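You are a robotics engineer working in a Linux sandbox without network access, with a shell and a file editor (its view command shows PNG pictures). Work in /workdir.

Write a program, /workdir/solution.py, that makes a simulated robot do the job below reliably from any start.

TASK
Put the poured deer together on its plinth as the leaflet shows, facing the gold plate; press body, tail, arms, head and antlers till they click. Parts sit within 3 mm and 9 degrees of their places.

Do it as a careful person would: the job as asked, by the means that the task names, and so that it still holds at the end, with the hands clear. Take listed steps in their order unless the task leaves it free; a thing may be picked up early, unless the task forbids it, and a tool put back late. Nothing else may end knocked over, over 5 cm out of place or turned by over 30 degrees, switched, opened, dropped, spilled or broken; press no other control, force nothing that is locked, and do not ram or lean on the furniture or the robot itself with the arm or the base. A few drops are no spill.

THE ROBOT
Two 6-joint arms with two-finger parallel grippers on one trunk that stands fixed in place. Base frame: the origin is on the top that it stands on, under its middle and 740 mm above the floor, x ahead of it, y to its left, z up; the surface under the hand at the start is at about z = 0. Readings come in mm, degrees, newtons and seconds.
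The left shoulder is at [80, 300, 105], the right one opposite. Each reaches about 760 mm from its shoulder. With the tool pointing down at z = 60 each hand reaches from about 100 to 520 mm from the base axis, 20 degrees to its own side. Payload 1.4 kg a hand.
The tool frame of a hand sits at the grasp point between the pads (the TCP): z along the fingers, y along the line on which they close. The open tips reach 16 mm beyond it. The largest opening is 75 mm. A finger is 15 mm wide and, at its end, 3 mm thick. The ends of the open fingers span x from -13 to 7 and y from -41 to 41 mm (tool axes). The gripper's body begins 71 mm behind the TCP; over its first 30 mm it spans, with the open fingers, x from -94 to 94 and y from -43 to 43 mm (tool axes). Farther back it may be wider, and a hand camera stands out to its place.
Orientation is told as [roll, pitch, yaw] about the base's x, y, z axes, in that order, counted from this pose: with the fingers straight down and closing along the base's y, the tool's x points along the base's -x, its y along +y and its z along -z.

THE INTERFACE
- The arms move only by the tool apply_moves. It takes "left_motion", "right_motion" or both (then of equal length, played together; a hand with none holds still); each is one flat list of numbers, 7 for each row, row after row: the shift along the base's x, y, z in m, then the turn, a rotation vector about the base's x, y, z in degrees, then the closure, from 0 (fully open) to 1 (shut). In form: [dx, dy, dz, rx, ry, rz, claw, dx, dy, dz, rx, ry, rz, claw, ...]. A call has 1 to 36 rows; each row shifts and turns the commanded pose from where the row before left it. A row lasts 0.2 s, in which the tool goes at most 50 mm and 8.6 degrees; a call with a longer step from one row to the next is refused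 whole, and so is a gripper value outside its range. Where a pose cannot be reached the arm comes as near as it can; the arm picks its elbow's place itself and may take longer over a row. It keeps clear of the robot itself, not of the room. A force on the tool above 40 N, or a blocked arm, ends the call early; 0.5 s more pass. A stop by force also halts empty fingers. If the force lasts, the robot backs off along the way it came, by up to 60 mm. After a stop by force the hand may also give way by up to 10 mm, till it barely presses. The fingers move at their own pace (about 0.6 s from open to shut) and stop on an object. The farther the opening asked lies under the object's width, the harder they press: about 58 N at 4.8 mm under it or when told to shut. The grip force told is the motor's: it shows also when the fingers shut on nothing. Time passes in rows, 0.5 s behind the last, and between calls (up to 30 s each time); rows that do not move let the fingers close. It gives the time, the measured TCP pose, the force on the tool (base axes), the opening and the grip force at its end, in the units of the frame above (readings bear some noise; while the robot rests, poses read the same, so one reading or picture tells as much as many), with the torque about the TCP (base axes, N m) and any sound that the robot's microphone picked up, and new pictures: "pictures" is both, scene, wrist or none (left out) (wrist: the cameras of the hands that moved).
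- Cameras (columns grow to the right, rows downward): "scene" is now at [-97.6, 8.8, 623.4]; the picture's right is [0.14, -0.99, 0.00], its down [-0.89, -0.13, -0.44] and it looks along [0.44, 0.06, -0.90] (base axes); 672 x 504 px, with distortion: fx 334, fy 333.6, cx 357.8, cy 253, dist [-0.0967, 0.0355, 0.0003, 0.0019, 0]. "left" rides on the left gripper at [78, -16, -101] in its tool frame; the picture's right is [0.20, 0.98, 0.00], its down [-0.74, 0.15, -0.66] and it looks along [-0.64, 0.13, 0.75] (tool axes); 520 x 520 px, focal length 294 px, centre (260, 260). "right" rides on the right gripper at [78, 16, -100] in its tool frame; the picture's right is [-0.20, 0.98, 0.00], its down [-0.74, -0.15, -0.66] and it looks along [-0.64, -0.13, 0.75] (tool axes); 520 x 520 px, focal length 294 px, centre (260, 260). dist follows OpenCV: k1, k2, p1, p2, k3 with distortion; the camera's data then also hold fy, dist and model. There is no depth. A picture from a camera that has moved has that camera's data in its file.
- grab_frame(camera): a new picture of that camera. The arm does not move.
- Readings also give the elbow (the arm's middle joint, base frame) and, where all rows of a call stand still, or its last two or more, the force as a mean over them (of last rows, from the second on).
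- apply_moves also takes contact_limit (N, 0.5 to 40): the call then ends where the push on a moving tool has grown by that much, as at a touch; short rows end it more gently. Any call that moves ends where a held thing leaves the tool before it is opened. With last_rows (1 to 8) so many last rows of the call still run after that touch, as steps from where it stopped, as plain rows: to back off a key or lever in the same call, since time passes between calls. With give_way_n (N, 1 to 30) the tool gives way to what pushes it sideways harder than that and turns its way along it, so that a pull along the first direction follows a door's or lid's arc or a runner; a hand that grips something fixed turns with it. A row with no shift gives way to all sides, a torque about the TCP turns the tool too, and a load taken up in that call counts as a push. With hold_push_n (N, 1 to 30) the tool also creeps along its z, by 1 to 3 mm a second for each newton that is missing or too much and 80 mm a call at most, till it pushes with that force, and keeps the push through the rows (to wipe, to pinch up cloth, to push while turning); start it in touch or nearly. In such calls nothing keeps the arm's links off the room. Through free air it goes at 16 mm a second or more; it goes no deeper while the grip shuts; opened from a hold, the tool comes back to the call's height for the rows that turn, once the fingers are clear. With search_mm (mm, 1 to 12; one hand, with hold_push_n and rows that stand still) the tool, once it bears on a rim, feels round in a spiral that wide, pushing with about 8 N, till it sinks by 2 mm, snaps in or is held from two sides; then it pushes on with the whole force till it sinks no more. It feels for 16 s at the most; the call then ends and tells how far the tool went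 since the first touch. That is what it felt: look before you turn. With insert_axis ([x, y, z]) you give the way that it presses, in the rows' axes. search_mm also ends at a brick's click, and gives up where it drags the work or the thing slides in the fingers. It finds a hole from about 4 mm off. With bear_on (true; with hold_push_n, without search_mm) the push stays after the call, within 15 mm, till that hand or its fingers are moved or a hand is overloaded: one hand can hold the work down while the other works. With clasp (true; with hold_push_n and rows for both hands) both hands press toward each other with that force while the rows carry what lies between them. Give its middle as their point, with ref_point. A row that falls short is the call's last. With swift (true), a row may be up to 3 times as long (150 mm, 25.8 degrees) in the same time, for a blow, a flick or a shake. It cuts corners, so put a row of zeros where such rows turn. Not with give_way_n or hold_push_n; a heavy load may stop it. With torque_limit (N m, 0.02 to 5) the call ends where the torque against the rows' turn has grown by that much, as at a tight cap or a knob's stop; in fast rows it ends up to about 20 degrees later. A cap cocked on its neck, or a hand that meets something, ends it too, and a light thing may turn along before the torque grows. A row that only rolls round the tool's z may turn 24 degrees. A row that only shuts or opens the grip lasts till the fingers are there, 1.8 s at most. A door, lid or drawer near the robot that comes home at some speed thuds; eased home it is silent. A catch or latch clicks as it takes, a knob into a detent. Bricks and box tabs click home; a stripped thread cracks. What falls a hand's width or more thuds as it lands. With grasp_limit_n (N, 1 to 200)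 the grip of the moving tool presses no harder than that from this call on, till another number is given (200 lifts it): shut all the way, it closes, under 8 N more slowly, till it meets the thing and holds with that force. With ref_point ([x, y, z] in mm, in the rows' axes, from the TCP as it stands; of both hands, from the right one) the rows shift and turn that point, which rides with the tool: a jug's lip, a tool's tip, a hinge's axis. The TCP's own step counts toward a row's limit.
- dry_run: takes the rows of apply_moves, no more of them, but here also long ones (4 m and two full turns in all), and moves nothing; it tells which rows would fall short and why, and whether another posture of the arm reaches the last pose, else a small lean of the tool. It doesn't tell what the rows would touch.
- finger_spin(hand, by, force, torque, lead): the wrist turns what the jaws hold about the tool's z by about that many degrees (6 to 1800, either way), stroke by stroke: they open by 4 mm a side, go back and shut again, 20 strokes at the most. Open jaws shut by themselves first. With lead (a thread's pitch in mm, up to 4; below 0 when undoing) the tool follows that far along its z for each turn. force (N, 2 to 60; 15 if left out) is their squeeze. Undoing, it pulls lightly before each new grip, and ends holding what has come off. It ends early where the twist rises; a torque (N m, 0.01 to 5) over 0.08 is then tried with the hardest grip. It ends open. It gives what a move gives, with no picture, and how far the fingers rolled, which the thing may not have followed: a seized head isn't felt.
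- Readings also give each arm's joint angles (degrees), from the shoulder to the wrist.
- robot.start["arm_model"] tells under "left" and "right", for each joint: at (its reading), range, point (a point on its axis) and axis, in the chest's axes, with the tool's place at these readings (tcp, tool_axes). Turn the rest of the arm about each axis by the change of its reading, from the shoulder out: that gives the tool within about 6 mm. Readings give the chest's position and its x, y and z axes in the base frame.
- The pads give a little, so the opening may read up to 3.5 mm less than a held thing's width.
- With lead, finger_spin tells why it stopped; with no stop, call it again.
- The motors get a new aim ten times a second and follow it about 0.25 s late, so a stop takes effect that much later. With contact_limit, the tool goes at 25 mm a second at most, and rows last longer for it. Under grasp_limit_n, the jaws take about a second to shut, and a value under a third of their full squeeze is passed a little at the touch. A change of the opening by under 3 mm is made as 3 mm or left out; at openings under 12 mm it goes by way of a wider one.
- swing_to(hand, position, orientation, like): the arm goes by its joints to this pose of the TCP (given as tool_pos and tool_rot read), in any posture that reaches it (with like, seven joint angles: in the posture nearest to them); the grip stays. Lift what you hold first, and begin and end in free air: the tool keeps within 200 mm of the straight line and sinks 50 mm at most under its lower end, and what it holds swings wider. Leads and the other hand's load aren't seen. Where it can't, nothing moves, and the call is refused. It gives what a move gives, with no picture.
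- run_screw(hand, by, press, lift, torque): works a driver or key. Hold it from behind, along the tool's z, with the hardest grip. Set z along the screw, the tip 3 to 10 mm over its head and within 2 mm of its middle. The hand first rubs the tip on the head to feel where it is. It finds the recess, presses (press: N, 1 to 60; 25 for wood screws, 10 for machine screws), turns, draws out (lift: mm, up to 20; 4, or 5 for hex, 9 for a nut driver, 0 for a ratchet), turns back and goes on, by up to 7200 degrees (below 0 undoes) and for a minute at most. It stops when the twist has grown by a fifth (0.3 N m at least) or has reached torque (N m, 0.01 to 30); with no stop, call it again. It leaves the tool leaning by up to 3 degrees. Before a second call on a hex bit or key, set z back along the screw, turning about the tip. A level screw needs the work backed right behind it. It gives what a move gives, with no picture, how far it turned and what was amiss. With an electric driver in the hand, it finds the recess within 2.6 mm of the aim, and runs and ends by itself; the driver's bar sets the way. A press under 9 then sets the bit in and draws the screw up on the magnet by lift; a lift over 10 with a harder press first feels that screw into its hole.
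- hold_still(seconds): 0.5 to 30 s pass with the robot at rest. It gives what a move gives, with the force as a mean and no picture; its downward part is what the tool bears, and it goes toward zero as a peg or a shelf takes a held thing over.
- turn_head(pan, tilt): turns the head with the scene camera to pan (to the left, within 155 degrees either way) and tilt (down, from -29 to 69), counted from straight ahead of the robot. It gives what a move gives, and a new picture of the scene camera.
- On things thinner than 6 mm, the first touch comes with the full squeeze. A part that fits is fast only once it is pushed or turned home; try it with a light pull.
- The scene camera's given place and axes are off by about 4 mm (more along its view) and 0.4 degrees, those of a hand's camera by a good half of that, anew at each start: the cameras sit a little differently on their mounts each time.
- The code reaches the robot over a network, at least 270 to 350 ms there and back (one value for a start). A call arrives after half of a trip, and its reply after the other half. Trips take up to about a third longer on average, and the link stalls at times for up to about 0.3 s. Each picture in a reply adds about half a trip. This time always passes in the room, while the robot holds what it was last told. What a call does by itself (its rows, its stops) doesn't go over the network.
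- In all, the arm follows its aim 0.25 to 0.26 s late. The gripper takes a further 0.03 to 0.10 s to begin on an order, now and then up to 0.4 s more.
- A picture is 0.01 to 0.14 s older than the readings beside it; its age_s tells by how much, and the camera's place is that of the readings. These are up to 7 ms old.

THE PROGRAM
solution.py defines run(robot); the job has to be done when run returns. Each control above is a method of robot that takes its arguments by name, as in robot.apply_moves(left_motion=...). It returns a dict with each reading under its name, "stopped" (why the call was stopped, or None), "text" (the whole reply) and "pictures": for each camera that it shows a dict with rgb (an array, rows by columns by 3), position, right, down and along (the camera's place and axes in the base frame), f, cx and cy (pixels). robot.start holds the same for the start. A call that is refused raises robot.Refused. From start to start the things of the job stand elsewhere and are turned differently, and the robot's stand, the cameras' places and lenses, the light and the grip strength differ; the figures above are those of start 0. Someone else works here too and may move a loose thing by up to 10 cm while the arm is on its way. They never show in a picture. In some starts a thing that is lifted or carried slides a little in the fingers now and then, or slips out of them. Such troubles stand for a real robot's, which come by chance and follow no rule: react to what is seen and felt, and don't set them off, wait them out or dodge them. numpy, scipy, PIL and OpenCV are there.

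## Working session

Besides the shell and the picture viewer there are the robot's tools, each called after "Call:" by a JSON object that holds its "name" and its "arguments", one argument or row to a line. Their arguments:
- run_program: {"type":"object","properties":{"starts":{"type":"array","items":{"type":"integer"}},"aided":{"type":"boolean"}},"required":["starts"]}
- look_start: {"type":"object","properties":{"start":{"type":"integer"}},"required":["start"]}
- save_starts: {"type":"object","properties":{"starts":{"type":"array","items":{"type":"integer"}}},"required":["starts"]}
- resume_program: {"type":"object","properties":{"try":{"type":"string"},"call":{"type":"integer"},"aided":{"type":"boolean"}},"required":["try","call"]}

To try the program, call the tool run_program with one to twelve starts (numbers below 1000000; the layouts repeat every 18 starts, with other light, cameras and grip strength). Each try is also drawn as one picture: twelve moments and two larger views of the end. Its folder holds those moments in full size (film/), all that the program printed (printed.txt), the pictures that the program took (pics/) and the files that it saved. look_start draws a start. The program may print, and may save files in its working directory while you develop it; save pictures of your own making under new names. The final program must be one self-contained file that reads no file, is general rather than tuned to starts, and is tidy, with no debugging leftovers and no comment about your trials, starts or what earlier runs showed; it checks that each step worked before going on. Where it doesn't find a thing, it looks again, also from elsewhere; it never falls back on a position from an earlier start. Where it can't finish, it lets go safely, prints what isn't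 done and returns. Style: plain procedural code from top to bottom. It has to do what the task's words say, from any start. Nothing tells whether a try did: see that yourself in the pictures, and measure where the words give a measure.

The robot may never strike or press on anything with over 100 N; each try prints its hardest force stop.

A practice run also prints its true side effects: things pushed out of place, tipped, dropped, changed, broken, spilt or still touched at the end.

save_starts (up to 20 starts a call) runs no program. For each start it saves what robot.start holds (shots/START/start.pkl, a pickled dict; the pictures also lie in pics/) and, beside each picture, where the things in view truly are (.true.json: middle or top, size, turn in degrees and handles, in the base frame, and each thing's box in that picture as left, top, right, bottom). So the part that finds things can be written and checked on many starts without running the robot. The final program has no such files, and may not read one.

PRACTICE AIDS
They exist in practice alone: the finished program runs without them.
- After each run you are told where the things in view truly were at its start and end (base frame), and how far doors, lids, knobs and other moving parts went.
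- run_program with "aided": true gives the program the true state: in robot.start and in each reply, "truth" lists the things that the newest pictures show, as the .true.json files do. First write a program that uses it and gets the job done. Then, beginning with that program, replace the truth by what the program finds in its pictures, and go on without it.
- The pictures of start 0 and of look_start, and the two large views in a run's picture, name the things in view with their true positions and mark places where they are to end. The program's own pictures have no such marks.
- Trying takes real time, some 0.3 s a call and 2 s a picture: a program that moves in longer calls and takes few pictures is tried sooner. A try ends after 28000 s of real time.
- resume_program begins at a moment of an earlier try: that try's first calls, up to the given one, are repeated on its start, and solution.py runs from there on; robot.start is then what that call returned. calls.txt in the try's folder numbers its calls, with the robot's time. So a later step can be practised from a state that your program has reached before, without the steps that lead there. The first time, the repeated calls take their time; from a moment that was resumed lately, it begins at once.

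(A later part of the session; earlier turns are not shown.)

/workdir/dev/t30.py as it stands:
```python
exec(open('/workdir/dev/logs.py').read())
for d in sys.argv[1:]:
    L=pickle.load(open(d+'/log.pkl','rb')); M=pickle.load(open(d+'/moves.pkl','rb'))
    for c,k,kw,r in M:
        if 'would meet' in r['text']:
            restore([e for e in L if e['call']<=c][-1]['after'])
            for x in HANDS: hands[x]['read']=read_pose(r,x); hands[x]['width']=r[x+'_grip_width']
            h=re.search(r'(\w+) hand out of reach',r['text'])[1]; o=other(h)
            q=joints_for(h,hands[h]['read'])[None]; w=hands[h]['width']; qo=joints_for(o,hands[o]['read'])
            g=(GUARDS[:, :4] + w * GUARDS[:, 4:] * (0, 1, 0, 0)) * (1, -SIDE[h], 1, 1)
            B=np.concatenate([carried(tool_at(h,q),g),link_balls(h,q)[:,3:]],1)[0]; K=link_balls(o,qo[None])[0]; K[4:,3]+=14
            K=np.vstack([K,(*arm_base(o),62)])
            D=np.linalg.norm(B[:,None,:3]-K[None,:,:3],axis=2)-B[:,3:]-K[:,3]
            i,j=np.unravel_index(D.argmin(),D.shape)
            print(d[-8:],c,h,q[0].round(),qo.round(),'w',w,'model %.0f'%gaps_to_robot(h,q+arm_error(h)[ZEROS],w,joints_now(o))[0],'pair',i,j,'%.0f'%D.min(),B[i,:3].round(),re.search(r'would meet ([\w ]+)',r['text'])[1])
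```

```bash
cd /workdir; export OMP_NUM_THREADS=1 OPENBLAS_NUM_THREADS=1; cat src/70_moves.py; cat dev/t17.py; cat dev/logs.py; python dev/t30.py runs/034_start128 runs/031_start112
```

```text
# ---------------------------------------------------------------- moving

ROW_MM, ROW_DEGREES, MOST_ROWS, OPENING = 36, 7, 36, 75
REST = np.zeros(6)
ABOVE_ALL = 100


class Trouble(Exception):
    """A step did not work as it should."""


def row(hand, step):
    return [float(x) for x in (*np.divide(step[:3], 1000), *step[3:], hands[hand]["closure"])]


def motion(hand, steps):
    return {hand + "_motion": [x for step in steps for x in row(hand, step)]}


def mark_fallen(name):
    """Guess that a part lies on the table under where it was."""
    x, y, _ = middle_of(name, pose_of(name))
    things[name].update(fallen=True, fell_from=pose_of(name))
    place_thing(name, None, standing(x, y) @ rest_pose(name, RESTS[kind_of(name)][0]), np.ones(6))


def play(robot, **order):
    """Play rows, and note what the robot then reads, has heard and still holds."""
    try:
        reply = robot.apply_moves(**order)
    except robot.Refused as refusal:
        raise Trouble(f"a move was refused: {refusal}") from None
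    belief["clicks"] += "snap" in str(reply.get("heard"))
    for hand in HANDS:
        hands[hand]["read"], hands[hand]["width"] = read_pose(reply, hand), reply[hand + "_grip_width"]
    for hand in HANDS:
        name = held_by(hand)
        if name and hands[hand]["width"] < 1.5:
            mark_fallen(name)
            raise Trouble(f"the {name} has slipped out of the {hand} hand")
    return reply


def drive(robot, hand, steps, **options):
    """Play rows that each shift and turn the hand by one of the steps."""
    return play(robot, **motion(hand, steps), **options)


def steps_through(poses):
    return [difference(b, a) for a, b in zip(poses, poses[1:])]


def steps_along(hand, q):
    """The steps from the hand's present pose through the true joint angles q[n]."""
    return steps_through([hands[hand]["read"]] + [reading_at(hand, angles) for angles in q])


def rows_played(reply, count):
    """How many of so many rows were played before one fell short."""
    short_row = re.search(r"out of reach\D*(\d+)", reply["text"])
    return int(short_row[1]) - 1 if short_row else count


def follow(robot, hand, q):
    """Move through the joint angles q[n] in free air. An arm that can't go on draws back a little the way it came."""
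    way = [joints_now(hand), *q]
    for first in range(0, len(q), MOST_ROWS):
        stretch = q[first:first + MOST_ROWS]
        reply = drive(robot, hand, steps_along(hand, stretch))
        if reply["stopped"]:
            raise Trouble(f"the {hand} arm stopped on its way: {reply['stopped']}")
        played = rows_played(reply, len(stretch))
        if played < len(stretch) and np.linalg.norm(difference(reading_at(hand, stretch[-1]), hands[hand]["read"])) > 4:
            drive(robot, hand, steps_along(hand, way[first + played::-1][:4]))
            raise Trouble(f"the {hand} arm can't go on")


def joint_line(hand, a, b, mm, degrees):
    """Joint angles from after a up to b, in even steps no longer than so many mm and degrees at the tool."""
    T = tool_at(hand, np.linspace(a, b, 9))
    shift = np.linalg.norm(np.diff(T[:, :3, 3], axis=0), axis=1).max()
    swing = Rotation.from_matrix(T[1:, :3, :3] @ T[:-1, :3, :3].transpose(0, 2, 1)).magnitude().max()
    return np.linspace(a, b, int(8 * max(shift / mm, np.degrees(swing) / degrees)) + 2)[1:]


def straight_line(hand, T, mm):
    """Joint angles that take the tool straight to T in steps no longer than mm."""
    start = pose_of(hand)
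    way = difference(T, start)
    count = int(max(np.linalg.norm(way[:3]) / mm, np.linalg.norm(way[3:]) / min(mm / 2, ROW_DEGREES))) + 1
    q = joints_at(hand, np.array([nudged(start, way * i / count) for i in range(1, count + 1)]))
    if room_at(hand, q[-1]) < min(room_at(hand, joints_now(hand)), -6):
        raise Trouble(f"the {hand} arm does not reach that far")
    return q


def glide(robot, hand, T, mm=10):
    follow(robot, hand, straight_line(hand, T, mm))


def settle(robot, hand, T, within):
    """Bring the tool to T in spite of the joints' friction, asking less and less where they stick and slip."""
    for attempt in range(12):
        miss = difference(T, pose_of(hand))
        if np.linalg.norm(miss * (1, 1, 0.5, 0.5, 0.5, 0.3)) < within * max(attempt / 3, 1):
            break
        glide(robot, hand, nudged(pose_of(hand), max(1 - attempt / 10, 0.6) * miss), 5)


def set_opening(robot, hand, width):
    closure = float(np.clip(1 - width / OPENING, 0, 1))
    if closure != hands[hand]["closure"]:
        hands[hand]["closure"] = closure
        return drive(robot, hand, [REST])


def way_through(hand, nodes, margin, high):
    """The shortest way from the first node to the second that keeps the margin (mm) wherever its ends allow it, or None.

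    A high way also keeps the fingers above all that someone may have pushed under them, but for a steep rise and descent.
    """
    width = hands[hand]["width"]
    gaps, room, tips = free_gaps(hand, nodes, width), room_at(hand, nodes), tool_at(hand, nodes[:2]) @ FINGERTIPS
    usable = (room > min(room[:2].min() - 0.5, 2)) & (gaps > min(gaps[:2].min() + 2, margin))
    usable[:2] = True
    nodes, gaps = nodes[usable], gaps[usable]
    lengths = np.linalg.norm((nodes[:, None] - nodes[None]) * (1, 1, 1, 0.6, 0.6, 0.3), axis=-1) + 8

    def too_low(q):
        tip = tool_at(hand, q) @ FINGERTIPS
        floor = (tips[:, 2] + np.linalg.norm(tip[:, None, :2] - tips[:, :2], axis=-1) - 25).min(1)
        return high & (tip[:, 2] < np.minimum(floor, ABOVE_ALL))

    lengths[too_low(nodes)] = np.inf
    clear = set()
    for _ in range(150):
        before = dijkstra(lengths, indices=0, return_predecessors=True)[1]
        if before[1] < 0:
            break
        way = [1]
        while way[0]:
            way.insert(0, before[way[0]])
        for a, b in zip(way, way[1:]):
            if (a, b) not in clear:
                q = joint_line(hand, nodes[a], nodes[b], 7, 2.5)
                gone = np.arange(1, len(q) + 1)
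                needed = np.minimum(np.minimum(gaps[a] + gone, gaps[b] + gone[::-1] - 1) - 1.5, margin)
                if too_low(q).any() or (free_gaps(hand, q, width) < needed).any():
                    lengths[a, b] = lengths[b, a] = np.inf
                    break
                clear.add((a, b))
        else:
            return nodes[way]
    return None


def route(hand, goal):
    """The corners of a clear way in joint space from where the arm is to goal, or None."""
    ends, chance = np.array([joints_now(hand), goal]), np.random.default_rng(0)
    nodes = [*ends, PARKED, *chance.uniform((-60, -40, 60, -10, 60, -60), (70, 20, 130, 75, 120, 60), (40, 6))]
    for q in ends:
        T = base_error(hand, arm_error(hand)) @ tool_at(hand, q)
        nodes += [joints_at(hand, raised(backed(T, back), up)) for back, up in ((0, 25), (0, 60), (0, 120), (25, 0), (60, 0), (50, 60))]
        nodes += [q + (0, -lift, bend, 0, 0, 0) for lift, bend in ((8, 0), (20, 0), (20, 15), (40, 25))]
    for margin, high, extra in ((12, not held_by(hand), 0), (12, False, 10), (5, False, 40)):
        nodes += [q + chance.normal(0, spread, 6) for q in ends for spread in np.linspace(3, 20, extra)]
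        corners = way_through(hand, np.array(nodes), margin, high)
        if corners is not None:
            return corners
    return None


def travel(robot, hand, goal):
    """Take the arm to the joint angles goal on a way that is clear of everything."""
    if np.abs(goal - joints_now(hand)).max() < 1:
        return
    corners = route(hand, goal)
    if corners is None:
        raise Trouble(f"no clear way for the {hand} arm")
    rows = []
    for a, b in zip(corners, corners[1:]):
        q = np.vstack([a, joint_line(hand, a, b, ROW_MM, ROW_DEGREES)])
        rows += [0.6 * q[0] + 0.4 * q[1], *(q[:-1] + q[1:])[1:] / 2, 0.2 * q[-2] + 0.8 * q[-1], q[-1]]
    follow(robot, hand, rows)


def open_in_the_clear(robot, hand, width):
    """Change the opening where the fingers can't catch anything by it."""
    widths = np.linspace(hands[hand]["width"], width, 6)
    spots = [joints_now(hand) - (0, lift, 0, 0, 0, 0) for lift in (0, 8, 16, 30)]
    clear = (q for q in spots if room_at(hand, q) > 0 and free_gaps(hand, np.tile(q, (6, 1)), widths).min() > 8)
    travel(robot, hand, next(clear, PARKED))
    set_opening(robot, hand, width)


def back_away(robot, hand):
    """Draw the fingers straight back until they are clear."""
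    backs = np.arange(4, 80, 4)
    q = joints_at(hand, np.array([backed(pose_of(hand), back) for back in backs]))
    gaps = np.where(room_at(hand, q) > 0.5, free_gaps(hand, q, hands[hand]["width"]), -np.inf)
    possible = np.minimum.accumulate(np.where(backs > BACK_OFF, gaps, np.inf)) > 1
    best = np.argmax(np.where(possible, np.minimum(gaps, 13) + 100 * np.minimum(backs, BACK_OFF), -np.inf))
    glide(robot, hand, backed(pose_of(hand), backs[best]), 7)


def park(robot, *arms):
    """Take arms out of the way, in an order in which they get past each other."""
    arms = [hand for hand in arms if np.abs(PARKED - joints_now(hand)).max() > 10]
    if len(arms) == 2 and route(arms[0], PARKED) is None:
        arms.reverse()
    for hand in arms:
        travel(robot, hand, PARKED)
exec(open('/workdir/dev/logs.py').read())
rows=pickle.load(open('/workdir/dev/rows.pkl','rb'))
# everything as the right hand
def frames(h,q):
    P,T=arm_points(h,q); plane=about(2,-SIDE[h]*q[:,0])
    def F(R,o):
        M=np.tile(np.eye(4),(len(q),1,1)); M[:,:3,:3]=R; M[:,:3,3]=o; return M
    return {'tool':T,'link':F(plane@about(1,q[:,1]+q[:,2]+q[:,3]-180),P[:,3]),'fore':F(plane@about(1,q[:,1]+q[:,2]-90),P[:,1]),'upper':F(plane@about(1,q[:,1]),P[:,0])}
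Qb,Wb,Kb,Yb=[],[],[],[]; Qo,Wo=[],[]
for k,Q,n,why,s,h,w,qo in rows:
    if n<=7: continue
    if n<36:
        T=tool_at('right',Q); d=np.r_[0,np.cumsum(np.linalg.norm(np.diff(T[:,:3,3],axis=0),axis=1))]
        at=d[n]-s+0.3
        if at<d[6]: continue
        Qb.append([np.interp(at,d,Q[:,j]) for j in range(6)]); Wb.append(w); Kb.append(k); Yb.append('other' in why)
        Qo+= [Q[i] for i in range(7,n-3,8)]; Wo+=[w]*len(range(7,n-3,8))
    else: Qo+=[Q[-2],Q[-6],Q[-12]]; Wo+=[w]*3
Qb,Wb,Kb,Yb,Qo,Wo=map(np.array,(Qb,Wb,Kb,Yb,Qo,Wo))
exec(open('/workdir/dev/base.py').read())
import copy
def load(run,start=''):
    d=glob.glob(f'/workdir/runs/{int(run):03d}_*{start}')[0]
    L=pickle.load(open(d+'/log.pkl','rb'))
    return L
def restore(s):
    for a,b in zip((things,hands,belief),copy.deepcopy(s)): a.clear(); a.update(b)
def pic(e,h):
    p=dict(e['pics'][h][1]); p['rgb']=cv2.imdecode(p['rgb'],1); return p
def overlay(e,h,which='after',centre=None,half=60,size=520,draw=True):
    restore(e[which]); p=pic(e,h); v=make_view(p)
    im=p['rgb'][:,:,::-1].copy(); x0=y0=0; sc=size/520
    if centre is not None:
        c=apply(inverse(pose_of((h,'camera'))),centre); uv=project(v,c); r=int(min(260,half*v['focal'][0]/c[2]))
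        x0,y0=np.clip(np.round(uv).astype(int),-100,620)-r; sc=size/(2*r)
        im=cv2.copyMakeBorder(im,400,400,400,400,0)[y0+400:y0+400+2*r,x0+400:x0+400+2*r]
    im=cv2.resize(im,(size,size),interpolation=cv2.INTER_CUBIC)
    if draw:
        for n,l in seen_outlines(h,v,[n for n in things if n!='leaflet']+list(HANDS)).items():
            for q in l['pixel']: cv2.circle(im,tuple(np.round((q-[x0,y0]+0.5)*sc-0.5).astype(int).tolist()),1 if sc>1.5 else 0,(0,255,255) if n in e['met'] else (0,0,255),-1)
    im=im[::-1,::-1].copy(); cv2.putText(im,f"{e['call']} {h}",(5,15),0,0.5,(255,255,0),1)
    return im
start128 268 right [ 83.  36.  42.  70. 110.  34.] [-54. -24.  99.  60.  92.   1.] w 18.3 model 25 pair 25 5 25 [124. 194. 406.] the other arm
start128 469 right [ 83.  33.  52.  54. 115.  28.] [-55. -25. 100.  60.  91.   0.] w 50.8 model 22 pair 25 5 22 [124. 198. 402.] the other arm
start128 620 right [ 85.  23.  59.  56. 117.  34.] [-55. -24. 100.  60.  91.   0.] w 21.1 model 19 pair 25 4 18 [ 99. 158. 431.] the other arm
start128 635 right [ 85.  23.  60.  56. 117.  34.] [-56. -25. 101.  59.  91.   0.] w 20.6 model 19 pair 25 4 19 [101. 158. 429.] the other arm
start128 649 right [ 85.  24.  58.  57. 116.  34.] [-56. -25. 100.  60.  91.  -0.] w 21.3 model 20 pair 25 4 19 [104. 162. 430.] the other arm
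start128 650 right [ 85.  24.  58.  57. 116.  34.] [-56. -25. 100.  60.  91.  -0.] w 21.3 model 20 pair 25 4 19 [103. 162. 430.] the other arm
start128 663 right [ 85.  24.  58.  57. 117.  34.] [-55. -25. 100.  60.  91.   1.] w 20.6 model 19 pair 25 4 19 [100. 160. 431.] the other arm
start128 677 right [ 85.  25.  56.  58. 117.  34.] [-55. -25. 100.  60.  91.   1.] w 21.0 model 20 pair 25 4 19 [102. 163. 432.] the other arm
start128 735 right [ 82.  40.  34.  78. 110.  34.] [-56. -25. 100.  60.  90.  -0.] w 21.1 model 22 pair 25 5 22 [126. 200. 402.] the other arm
start128 876 right [ 83.  35.  40.  72. 111.  34.] [-56. -25. 101.  60.  90.  -0.] w 20.9 model 22 pair 25 5 22 [120. 190. 417.] the other arm
start128 944 right [ 83.  40.  33.  78. 110.  34.] [-56. -25. 100.  60.  91.   0.] w 21.0 model 21 pair 25 5 21 [124. 199. 405.] the other arm
start128 948 right [ 83.  40.  33.  78. 110.  34.] [-56. -25. 100.  60.  91.   0.] w 21.0 model 21 pair 25 5 21 [124. 200. 404.] the other arm
start112 455 right [ 85.  30.  81.  48. 104.  73.] [-55. -25. 100.  60.  89.  -2.] w 60.4 model 4 pair 25 1 28 [104. 190. 261.] the robot
start112 474 right [  87.   32.   80.   54.   85. -104.] [-54. -26. 100.  60.  90.  -1.] w 61.0 model 2 pair 25 1 14 [ 89. 194. 241.] the robot
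start112 494 right [80. 34. 74. 53. 93. 69.] [-55. -25.  99.  60.  90.  -1.] w 61.2 model 4 pair 17 10 32 [ 99. 202. 130.] the robot
start112 515 right [  82.   35.   75.   59.   75. -109.] [-56. -25. 100.  59.  89.  -2.] w 59.6 model 3 pair 8 10 28 [ 83. 196. 122.] the robot
start112 532 right [70. 57. 46. 75. 65. 57.] [-56. -25. 100.  60.  90.  -2.] w 59.6 model 3 pair 17 10 40 [138. 214.  98.] the robot
start112 534 right [70. 57. 46. 75. 65. 57.] [-56. -25. 100.  60.  90.  -2.] w 59.6 model 3 pair 17 10 40 [138. 214.  98.] the robot
start112 554 right [ 89.  24.  88.  38. 133.  73.] [-54. -25. 100.  60.  90.  -1.] w 59.6 model 11 pair 25 2 10 [ 70. 174. 288.] the other arm
start112 557 right [ 89.  24.  87.  38. 133.  74.] [-54. -25. 100.  60.  91.  -1.] w 59.6 model 11 pair 25 2 10 [ 69. 173. 290.] the other arm
start112 560 right [ 89.  23.  87.  38. 133.  73.] [-54. -25. 100.  60.  91.  -1.] w 59.6 model 11 pair 25 2 11 [ 70. 173. 290.] the other arm
start112 563 right [ 89.  23.  87.  38. 133.  74.] [-54. -25. 100.  60.  91.  -1.] w 59.6 model 11 pair 25 2 10 [ 70. 173. 291.] the other arm
start112 566 right [ 89.  23.  87.  38. 133.  73.] [-54. -25. 100.  60.  90.  -1.] w 59.6 model 11 pair 25 2 11 [ 70. 173. 291.] the other arm
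start112 569 right [ 89.  23.  87.  38. 133.  73.] [-54. -25. 100.  60.  90.  -1.] w 59.6 model 11 pair 25 2 11 [ 70. 173. 291.] the other arm
```

```bash
cd /workdir; cat src/60_plans.py
```

```text
# ---------------------------------------------------------------- choosing how to bring a part

BACK_OFF, FINGER_GAP, LIFT, FIRM_PUSH = 28, 3.5, 15, 32
SHOVE, SHOVING_WIDTH = 65, 5
TOLLS = {None: 5.0, "rack": 8.0, "hand": 6.0}
GOOD_ENOUGH = (6.5, 12, 16, 20, 23)  # costs under which no wider search for a plan is worth while


def room_at(hand, q):
    return joint_room(q - arm_error(hand)[ZEROS])


def tightness(room, gap):
    """The cost of working with so many degrees to the joints' stops and so many mm to other things."""
    costs = np.maximum(12 - room, 0) ** 2 / 40 + 4 * np.maximum(3.5 - room, 0)
    costs = costs + np.maximum(4 - gap, 0) ** 2 / 5 + 12 * np.maximum(0.5 - gap, 0)
    return np.where((room > -1) & (gap > -0.8), costs, np.inf)


def crowding(hand, q, width):
    """The cost of coming so near to the robot's own parts, the other arm being parked, that it may not go there."""
    gap = gaps_to_robot(hand, q, width, PARKED)
    return np.where(gap > -2, np.maximum(14 - gap, 0) ** 2 / 20, np.inf)


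def lift_for(name):
    """How far a part has to be lifted to come free."""
    return MOUTH[kind_of(name)] + 6 if things[name]["on"] in things else LIFT


def grounded(name):
    """A part's pose; where it lies on the table, without the error in its height."""
    lowest = apply(pose_of(name), SHAPES[name]["corners"])[:, 2].min()
    return raised(pose_of(name), -lowest if lowest < 2.5 else 0)


def stance_costs(hand, name, poses, grasps, widths, lift, wanted=True):
    """What it costs to take or leave a part at each of the poses with each wanted grasp; inf where that can't be done."""
    costs = np.full((len(poses), len(grasps)), np.inf)
    T = np.array(poses)[:, None] @ grasps[None]
    lowest = T[..., 2, 3] + 15 * T[..., 2, 2] - np.abs(T[..., 2, 1]) * (widths / 2 + FINGER_GAP)
    k, g = np.nonzero((T[..., 2, 2] < 0.1) & (lowest > 1) & wanted)
    T = T[k, g]
    q = np.stack([joints_at(hand, S) for S in (T, raised(T, lift), backed(T, BACK_OFF / 2), backed(T, BACK_OFF))], 1)
    room, gap, crowd, around = room_at(hand, q).min(1), np.full(len(T), 25.0), np.zeros(len(T)), poses_without(name)
    for station, finger_gap in ((0, FINGER_GAP), (1, 0), (2, FINGER_GAP), (3, FINGER_GAP), (0, 0)):
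        left = np.flatnonzero(np.isfinite(tightness(room, gap) + crowd))
        for some in (left[i:i + 2000] for i in range(0, len(left), 2000)):
            stance = hand, q[some, station], widths[g[some]] + 2 * finger_gap
            gap[some] = np.minimum(gap[some], gaps_to_things(padded(arm_balls(*stance)), around, 8))
            crowd[some] = np.maximum(crowd[some], crowding(*stance))
    costs[k, g] = tightness(room, gap) + crowd + (np.degrees(np.arccos(np.clip(-T[:, 2, 2], -1, 1))) / 45) ** 2
    return costs


def pressing_costs(hand, name, grasps):
    """What speaks against pressing a part home with each grasp: an arm that can't bear it, or a pinch far from the peg."""
    q, point = joints_at(hand, pose_of(PLACES[name][0]) @ PLACES[name][1] @ grasps), np.linalg.inv(grasps)[:, :3, 3]
    bent = q + np.clip(0.8 * FIRM_PUSH * push_torques(hand, q, point) / JOINT_SPRINGS, -MOST_LAG, MOST_LAG)
    hindered = crowding(hand, bent, 20) + np.maximum(3 - room_at(hand, bent), 0) / 2
    aside = np.linalg.norm((grasps @ (-1.5, 0, 9, 1))[:, :2], axis=1)
    return np.maximum(FIRM_PUSH - hardest_push(hand, q, point), 0) / 3 + np.minimum(hindered, 10) + np.maximum(aside - 12, 0)


def final_costs(hand, name, grasps, widths, early=True):
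    """The poses on its host in which a part may be let go (early: before it clicks), and what each costs with each grasp."""
    (host, pose), kind = PLACES[name], kind_of(name)
    poses = [pose @ standing(0, 0, 0, yaw) for yaw in range(0, 360 if kind == "leg" else 1, 15)]
    if early and kind != "leg":
        poses.append(raised(pose, CATCH.get(kind, 2.5)))
    costs = stance_costs(hand, name, [pose_of(host) @ pose for pose in poses], grasps, widths, MOUTH[kind] + 6)
    if kind in CATCH:
        possible = np.flatnonzero(np.isfinite(costs[0]))
        costs[0, possible] += pressing_costs(hand, name, grasps[possible]) if len(possible) else 0
    if kind != "leg":
        costs[1:] += 2.5
    return poses, costs


def space_around(name, spots):
    """How far each of the spots [n, 3] is from the other things and from the arms' feet."""
    gaps = np.min([distance_to(thing, apply(inverse(pose), spots)) for thing, pose in poses_without(name).items()], axis=0)
    return np.minimum(gaps, np.hypot(spots[:, 0] - 60, np.abs(spots[:, 1]) - 300) - 70)


def free_spots(name):
    """Clear spots on the table: one between the arms and one before each."""
    grid = np.array(list(product(range(150, 440, 15), range(-390, 400, 15), [20])), float)
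    gaps = space_around(name, grid)
    needed = np.abs(SHAPES[name]["corners"][:, :2]).max() + 15
    spots = [np.argmax(np.minimum(gaps, needed + 50) - 0.25 * np.linalg.norm(grid[:, :2] - wish, axis=1))
             for wish in ((240, 0), (300, 200), (300, -200))]
    return [grid[i, :2] for i in dict.fromkeys(spots) if gaps[i] > needed]


def waiting_poses(name):
    """Where a part can be put down for a new grasp: pairs of a carrier and a pose on it."""
    ups = {"arm": RESTS["arm"], "antler": RESTS["antler"], "tail": []}.get(kind_of(name), [UP])
    if "lay" in things[name] and all(angle_between(things[name]["lay"], up) > 20 for up in ups):
        ups = [*ups, things[name]["lay"]]
    poses = [(None, standing(*spot, 0, yaw) @ rest_pose(name, up))
             for up in ups for spot in free_spots(name) for yaw in range(0, 360, min(20 * len(ups), 40))]
    if kind_of(name) in PEGGED:
        poses += [("rack", pose) for pose in free_posts(name)]
    return poses


def passing_costs(giver, grasps, widths, giving, taking):
    """What it costs to pass a part from each of the grasps giving to each of the grasps taking, as far as the hands go."""
    costs = np.full((len(giving), len(taking)), np.inf)
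    between = np.linalg.inv(grasps[giving])[:, None] @ grasps[taking][None]
    a, b = np.nonzero(between[..., 2, 2] < 0.5)
    shut = padded(hand_balls(other(giver), 0))
    spread = hand_balls(other(giver), 1) - hand_balls(other(giver), 0)
    gap = np.full(len(a), 25.0)
    for giver_back, taker_back in ((0, 0), (0, 14), (14, 0)):
        left = np.flatnonzero(gap > 1.5)
        for some in (left[i:i + 2000] for i in range(0, len(left), 2000)):
            T = raised(backed(between[a[some], b[some]], taker_back), giver_back)
            balls = shut + (widths[taking[b[some]], None, None] + 2 * FINGER_GAP * (giver_back == 0)) * spread
            gap[some] = np.minimum(gap[some], gaps_to_hand(carried(T, balls), widths[giving[a[some]]] + 2 * FINGER_GAP * (giver_back > 0)))
    costs[a, b] = np.where(gap > 1.5, tightness(90, gap - 1), np.inf)
    return costs


@cache
def meeting_candidates():
    chance, T = np.random.default_rng(0), np.tile(np.eye(4), (20000, 1, 1))
    T[:, :3, :3] = Rotation.random(len(T), random_state=chance).as_matrix()
    T[:, :3, 3] = chance.uniform((170, -200, 70), (480, 200, 300), (len(T), 3))
    return T


def meeting_pose(name, giver, holds, widths):
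    """A pose of the part at which both hands can work freely; holds and widths are the giver's, then the taker's."""
    poses, room = meeting_candidates(), np.full(len(meeting_candidates()), 25.0)
    pair = list(zip((giver, other(giver)), holds, widths))
    for (hand, grasp, _), back in product(pair, (0, 45)):
        room = np.minimum(room, room_at(hand, joints_at(hand, backed(poses @ grasp, back))))
        poses, room = poses[room > 6], room[room > 6]
    poses, room = poses[:600], room[:600]
    if not len(poses):
        return None
    gap, around = np.full(len(poses), 30.0), poses_without(name)
    for (hand, grasp, width), (partner, its_grasp, its_width) in (pair, pair[::-1]):
        for back in (0, 45):
            stance = hand, joints_at(hand, backed(poses @ grasp, back)), width + 2 * FINGER_GAP
            balls = padded(arm_balls(*stance))
            apart = gaps_to_arm(balls[:, -13:], partner, joints_at(partner, poses @ its_grasp), its_width)
            gap = np.minimum.reduce([gap, gaps_to_things(balls, around, 30), gaps_to_robot(*stance, PARKED) - 15, apart + 10])
    over = np.min([np.linalg.norm(poses[:, :2, 3] - pose[:2, 3], axis=1) for pose in around.values()], axis=0)
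    costs = np.where(gap > 12, -room / 8 - gap / 12 + poses[:, 2, 3] / 120 - np.minimum(over, 90) / 90, np.inf)
    return poses[costs.argmin()] if np.isfinite(costs.min()) else None


def cheapest(costs, count):
    order = np.argsort(costs)[:count]
    return order[np.isfinite(costs[order])]


def shunning_costs(hand, grasps, shunned):
    """Grasps that are like those of plans that failed cost more."""
    turns = [np.linalg.norm((grasps - plan["grasp"])[:, :3, :3], axis=(1, 2)) for plan in shunned if plan["hand"] == hand and "width" in plan]
    return sum(4.0 * np.exp(-(turned_by / 0.7) ** 2) for turned_by in turns)


def misfit(name, pose=None):
    """How far a part is from its place: mm aside, mm too high, and degrees."""
    pose = pose_of(name) if pose is None else pose
    step = difference(pose, pose_of(PLACES[name][0]) @ PLACES[name][1])
    angle = angle_between(pose[:3, 2], UP) if kind_of(name) == "leg" else np.linalg.norm(step[3:])
    return np.hypot(*step[:2]), step[2], angle


def sits_in_place(name):
    """Tells whether a part is so far in its place that it would stay there, at its catch if it has one."""
    if PLACES[name][0] not in things:
        return False
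    aside, high, angle = misfit(name)
    return aside < 3 and -3 < high < CATCH.get(kind_of(name), 2) + 2.6 and angle < 15


def plan_press(name, shunned):
    """The best hand and grasp for pressing home a part that stands in its place."""
    grasps, widths, dislike = grasps_of(name)
    costs = np.array([stance_costs(hand, name, [pose_of(name)], grasps, widths, -misfit(name)[1])[0] + dislike
                      + 2 * pressing_costs(hand, name, grasps) + shunning_costs(hand, grasps, shunned) for hand in HANDS])
    side, number = np.unravel_index(costs.argmin(), costs.shape)
    if np.isfinite(costs.min()):
        return {"hand": HANDS[side], "grasp": grasps[number], "width": widths[number], "cost": costs.min()}
    return None


@lru_cache(maxsize=2)
def passing_table(name, giver):
    """What passing a part costs, by the taker's grasp and the giver's, as far as worked out. The last grasp is the held one."""
    return np.full((len(grasps_of(name)[0]) + 1,) * 2, np.nan, np.float32)


def fill_passing_table(name, giver, grasps, widths, giving, taking):
    table = passing_table(name, giver)
    giving = giving[np.isnan(table[np.ix_(taking, giving)]).any(0)]
    for some in (giving[i:i + 200] for i in range(0, len(giving), 200)):
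        cells = np.ix_(taking, some)
        table[cells] = np.fmax(table[cells], passing_costs(giver, grasps, widths, some, taking).T)


def move_costs(ends, stays, tolls, passes, dislike):
    """For each hand, move and grasp: what it costs to bring the part home by way of that move.

    The moves are, in this order: to the ends of the way, to the stops on it, and into each grasp of the other hand.
    Also gives what the rest costs for a hand that takes a grasp.
    """
    costs = ends
    for _ in range(5):
        ahead = {hand: costs[hand].min(0) + dislike[hand] for hand in HANDS}
        after = np.min([(stays[hand] + ahead[hand]).min(1) for hand in HANDS], axis=0) + tolls
        passed = {hand: passes[hand] + (ahead[other(hand)][:, None] + TOLLS["hand"]).astype(np.float32) for hand in HANDS}
        costs = {hand: np.vstack([ends[hand], stays[hand] + after[:, None], np.fmin(passed[hand], np.inf)], dtype=np.float32) for hand in HANDS}
    return costs, {hand: costs[hand].min(0) + dislike[hand] for hand in HANDS}


def best_start(costs):
    """The hand and the number of the grasp that cost least."""
    hand = min(HANDS, key=lambda hand: costs[hand].min())
    return hand, costs[hand].argmin()


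def plan_carry(name, shunned):
    """The cheapest way to bring a part to its place. Gives its first carry: hand, grasp, and where the part goes next."""
    grasps, widths, dislike = grasps_of(name)
    holder, stops = things[name]["on"], waiting_poses(name)
    grasps, widths = np.concatenate([grasps, [inverse(things[name]["pose"])]]), np.r_[widths, things[name].get("width", 0)]
    dislike = {hand: np.r_[dislike, np.inf] + shunning_costs(hand, grasps, shunned) for hand in HANDS}
    start, ends, stays, passes = {}, {}, {}, {}
    for hand in HANDS:
        if holder in HANDS:
            start[hand] = np.r_[np.full(len(grasps) - 1, np.inf), 0 if hand == holder else np.inf]
        else:
            start[hand] = stance_costs(hand, name, [grounded(name)], grasps, widths, lift_for(name))[0] + dislike[hand]
        finals, ends[hand] = final_costs(hand, name, grasps, widths)
        ends[hand] += shunning_costs(hand, grasps, shunned)
        stays[hand], passes[hand] = np.full((len(stops), len(grasps)), np.inf), passing_table(name, hand)
        passes[hand][:, -1] = np.nan
    moves = [(PLACES[name][0], pose) for pose in finals] + stops
    tolls, depth, plan = np.array([TOLLS[on] for on, _ in stops]), 0, None

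    for _ in range(40):
        costs, ahead = move_costs(ends, stays, tolls, passes, dislike)
        totals = {hand: start[hand] + costs[hand].min(0) for hand in HANDS}
        least = min(total.min() for total in totals.values())
        if depth < len(GOOD_ENOUGH) and least > GOOD_ENOUGH[depth]:
            for hand in HANDS:
                if depth < 2:
                    wanted = np.isfinite(start[hand]) | np.isfinite(ahead[hand]) | (depth > 0)
                    stays[hand] = stance_costs(hand, name, [pose_of(on) @ pose for on, pose in stops], grasps, widths, LIFT, wanted)
                if depth > 0:
                    takers = cheapest(ahead[other(hand)], 40 if depth < 3 else 300)
                    fill_passing_table(name, hand, grasps, widths, np.arange(len(grasps) - 1), takers)
                fill_passing_table(name, hand, grasps, widths, cheapest(start[hand], 80), cheapest(ahead[other(hand)], 400))
            depth += 1
            continue
        if not np.isfinite(least):
            break
        (hand, number), way = best_start(totals), []
        while len(way) < 6:
            move = costs[hand][:, number].argmin()
            way.append({"hand": hand, "grasp": grasps[number], "width": widths[number], "cost": least})
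            if move < len(moves):
                way[-1].update(to=moves[move][0], pose=moves[move][1])
                if move < len(finals):
                    return way[0]
                hand, number = best_start({each: stays[each][move - len(finals)] + ahead[each] for each in HANDS})
                continue
            pair = [number, move - len(moves)]
            meeting = meeting_pose(name, hand, grasps[pair], widths[pair])
            if meeting is None:
                alike = [np.linalg.norm((grasps - grasps[g])[:, :3, :3], axis=(1, 2)) < 0.35 for g in pair]
                passes[hand][np.ix_(alike[1], alike[0])] = np.inf
                break
            hand, number = other(hand), pair[1]
            way[-1].update(to=hand, pose=meeting, hold=grasps[number], span=widths[number])
    return None


def shoving_cost(name, pose, shift):
    """What speaks against pushing a part by a shift: things in its way, and a new place that is cramped or far off."""
    points, end = apply(pose, skin(name)[::12]), middle_of(name, pose) + shift
    gaps = [space_around(name, points + share * shift).min() for share in np.linspace(0, 1, 7)]
    far = min(np.linalg.norm((end - arm_base(hand))[:2]) for hand in HANDS)
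    return max(min(gaps[0], 4) - min(gaps), 0) + (max(70 - gaps[-1], 0) + max(far - 360, 0) + max(170 - end[0], 0)) / 6


def shoving_poses(name, pose, ahead, chance):
    """Poses of the tool in a part's frame, with the fingertips just behind it as it goes ahead, and what speaks against each."""
    middle, R = middle_of(name, pose), Rotation.random(12000, random_state=chance).as_matrix()
    back, aside, high = chance.uniform((0, -8, 0), (55, 8, 1), (len(R), 3)).T
    T = np.tile(np.eye(4), (len(R), 1, 1))
    T[:, :3, :3], T[:, :3, 3] = R, middle - back[:, None] * ahead + aside[:, None] * np.cross(UP, ahead) - R @ FINGERTIPS[:3]
    T[:, 2, 3] += 4 + high * (1.7 * middle[2] - 4) - middle[2]
    fit, fingers = np.flatnonzero(R[:, 2, 2] < -0.15), hand_balls("left", SHOVING_WIDTH + 2 * FINGER_GAP)[:ON_FINGERS]
    for S, least, most in ((T, 3, 8), (frame(16 * ahead) @ T, -99, -1.5), (backed(T, BACK_OFF / 2), 3, 99), (backed(T, BACK_OFF), 3, 99)):
        balls = carried(inverse(pose) @ S[fit], fingers)
        gaps = (distance_to(name, balls[..., :3].reshape(-1, 3)).reshape(-1, ON_FINGERS) - balls[..., 3]).min(1)
        fit = fit[(least < gaps) & (gaps < most)]
    return inverse(pose) @ T[fit], (2 * np.abs(R[:, :, 1] @ ahead) + np.abs(aside) / 5 + 3 * np.abs(high - 0.35))[fit]


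def plan_shove(name, shunned):
    """The best way to push a part that can't be taken hold of to a better place, or None."""
    pose, chance, best = grounded(name), np.random.default_rng(len(shunned)), {"cost": np.inf}
    for ahead in sorted(ring(0, 1, n=18), key=lambda ahead: shoving_cost(name, pose, SHOVE * ahead)):
        least = shoving_cost(name, pose, SHOVE * ahead) + sum(3 * max(plan["shift"] @ ahead / SHOVE, 0) for plan in shunned if "shift" in plan)
        if least > best["cost"]:
            continue
        grasps, dislike = shoving_poses(name, pose, ahead, chance)
        stations = [frame(share * SHOVE * ahead) @ pose for share in (0, 0.33, 0.67, 1)]
        for hand in HANDS if len(grasps) else ():
            costs = least + dislike + stance_costs(hand, name, stations, grasps, np.full(len(grasps), SHOVING_WIDTH), 5).max(0)
            if costs.min() < best["cost"]:
                best = {"hand": hand, "grasp": grasps[costs.argmin()], "shift": SHOVE * ahead, "cost": costs.min()}
    return best if "hand" in best else None


def assembly_cost(plinth):
    """What it would cost to bring home the parts that are hard to reach, with the plinth at that pose."""
    as_they_are, cost = dict(things), 0
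    things["plinth"] = {"on": None, "pose": plinth}
    for name, (host, pose) in PLACES.items():
        if kind_of(name) in CATCH:
            grasps, widths, dislike = grasps_of(name)
            cost += min(20, *((final_costs(hand, name, grasps, widths, early=False)[1] + dislike).min() for hand in HANDS))
        things[name] = {"on": host, "pose": pose}
    things.clear()
    things.update(as_they_are)
    return cost


def plan_plinth():
    """Where the arms can hardly build on the plinth as it stands: a carry that shifts and turns it a little. Else None."""
    grasps, widths, _ = grasps_of("plinth")
    start, around = pose_of("plinth"), poses_without("plinth")
    rim = np.c_[ring(8, 53), np.zeros(48)]
    least_gap = min(gaps_to_things(carried(start[None], rim + (0, 0, 22, 0)), around, 30)[0], 20)
    taking = {hand: stance_costs(hand, "plinth", [start], grasps, widths, LIFT)[0] for hand in HANDS}
    best, least = None, assembly_cost(start) - 6
    for angle, yaw in product(range(0, 360, 45), (-22, 0, 22)) if least > 8 else ():
        pose = frame(about(2, angle) @ (38, 0, 0)) @ start @ standing(0, 0, 0, yaw)
        if gaps_to_things(carried(pose[None], rim + (0, 0, 22, 0)), around, 30)[0] < least_gap:
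            continue
        costs = np.array([taking[hand] + stance_costs(hand, "plinth", [pose], grasps, widths, LIFT)[0] for hand in HANDS])
        cost = assembly_cost(pose) + costs.min() / 2 if np.isfinite(costs.min()) else np.inf
        if cost < least:
            side, number = np.unravel_index(costs.argmin(), costs.shape)
            best, least = {"hand": HANDS[side], "grasp": grasps[number], "width": widths[number], "to": None, "pose": pose}, cost
    return best
```

```bash
cd /workdir; ls dev; grep -l dry_run dev/*.py; grep -l rows.pkl dev/*.py; grep -n "PARKED\|park(" src/*.py | grep -v "^src/70_moves"
```

```text
ba.py
base.py
bench.py
bslid.py
carve.pkl
carve.py
carve2.py
col.py
crop.py
debug.py
drop.py
e1.py
e10.py
e11.py
e12.py
e13.py
e2.py
e3.py
e4.py
e5.py
e5b.py
e6.py
e7.py
e8.py
e9.py
ed.py
err1.py
err2.py
fing.pkl
fing.py
fit1.py
fit2.pkl
fit2.py
full.py
hist.py
k1.py
lib0.py
logs.py
mk.sh
mkr.py
mont.py
mv0.py
p.sh
r1.py
r2.py
refit.py
rows.pkl
shapes.py
shove.py
show.py
sim.py
simfall.py
stats.py
t1.py
t10.py
t11.py
t12.py
t13.py
t14.py
t15.py
t16.py
t17.py
t18.py
t19.py
t2.py
t20.py
t21.py
t22.py
t23.py
t24.py
t25.py
t26.py
t27.py
t28.py
t29.py
t3.py
t30.py
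t4.py
t5.py
t6.py
t7.py
t8.py
t9.py
tfall.py
tfind.py
tile.py
tslid.py
util.py
why.py
dev/e10.py
dev/e12.py
dev/e13.py
dev/e3.py
dev/e5.py
dev/e5b.py
dev/e8.py
dev/t16.py
dev/t17.py
src/15_kinematics.py:12:PARKED = np.array([-55.0, -25, 100, 60, 90, 0])
src/60_plans.py:22:    gap = gaps_to_robot(hand, q, width, PARKED)
src/60_plans.py:150:            gap = np.minimum.reduce([gap, gaps_to_things(balls, around, 30), gaps_to_robot(*stance, PARKED) - 15, apart + 10])
src/75_looking.py:196:            park(robot, other(hand))
src/75_looking.py:354:    park(robot, *[hand for hand in HANDS if not held_by(hand)])
src/75_looking.py:442:            park(robot, *HANDS)
src/75_looking.py:448:    park(robot, *HANDS)
src/75_looking.py:456:    park(robot, *HANDS)
src/80_handling.py:67:    park(robot, other(hand))
src/80_handling.py:82:    park(robot, taker)
src/80_handling.py:190:    park(robot, other(hand))
src/80_handling.py:235:    park(robot, other(hand))
src/80_handling.py:264:    park(robot, other(hand))
src/80_handling.py:275:    park(robot, other(hand))
src/80_handling.py:288:    park(robot, other(hand))
src/90_job.py:42:    park(robot, *HANDS)
src/90_job.py:135:        park(robot, *HANDS)
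```

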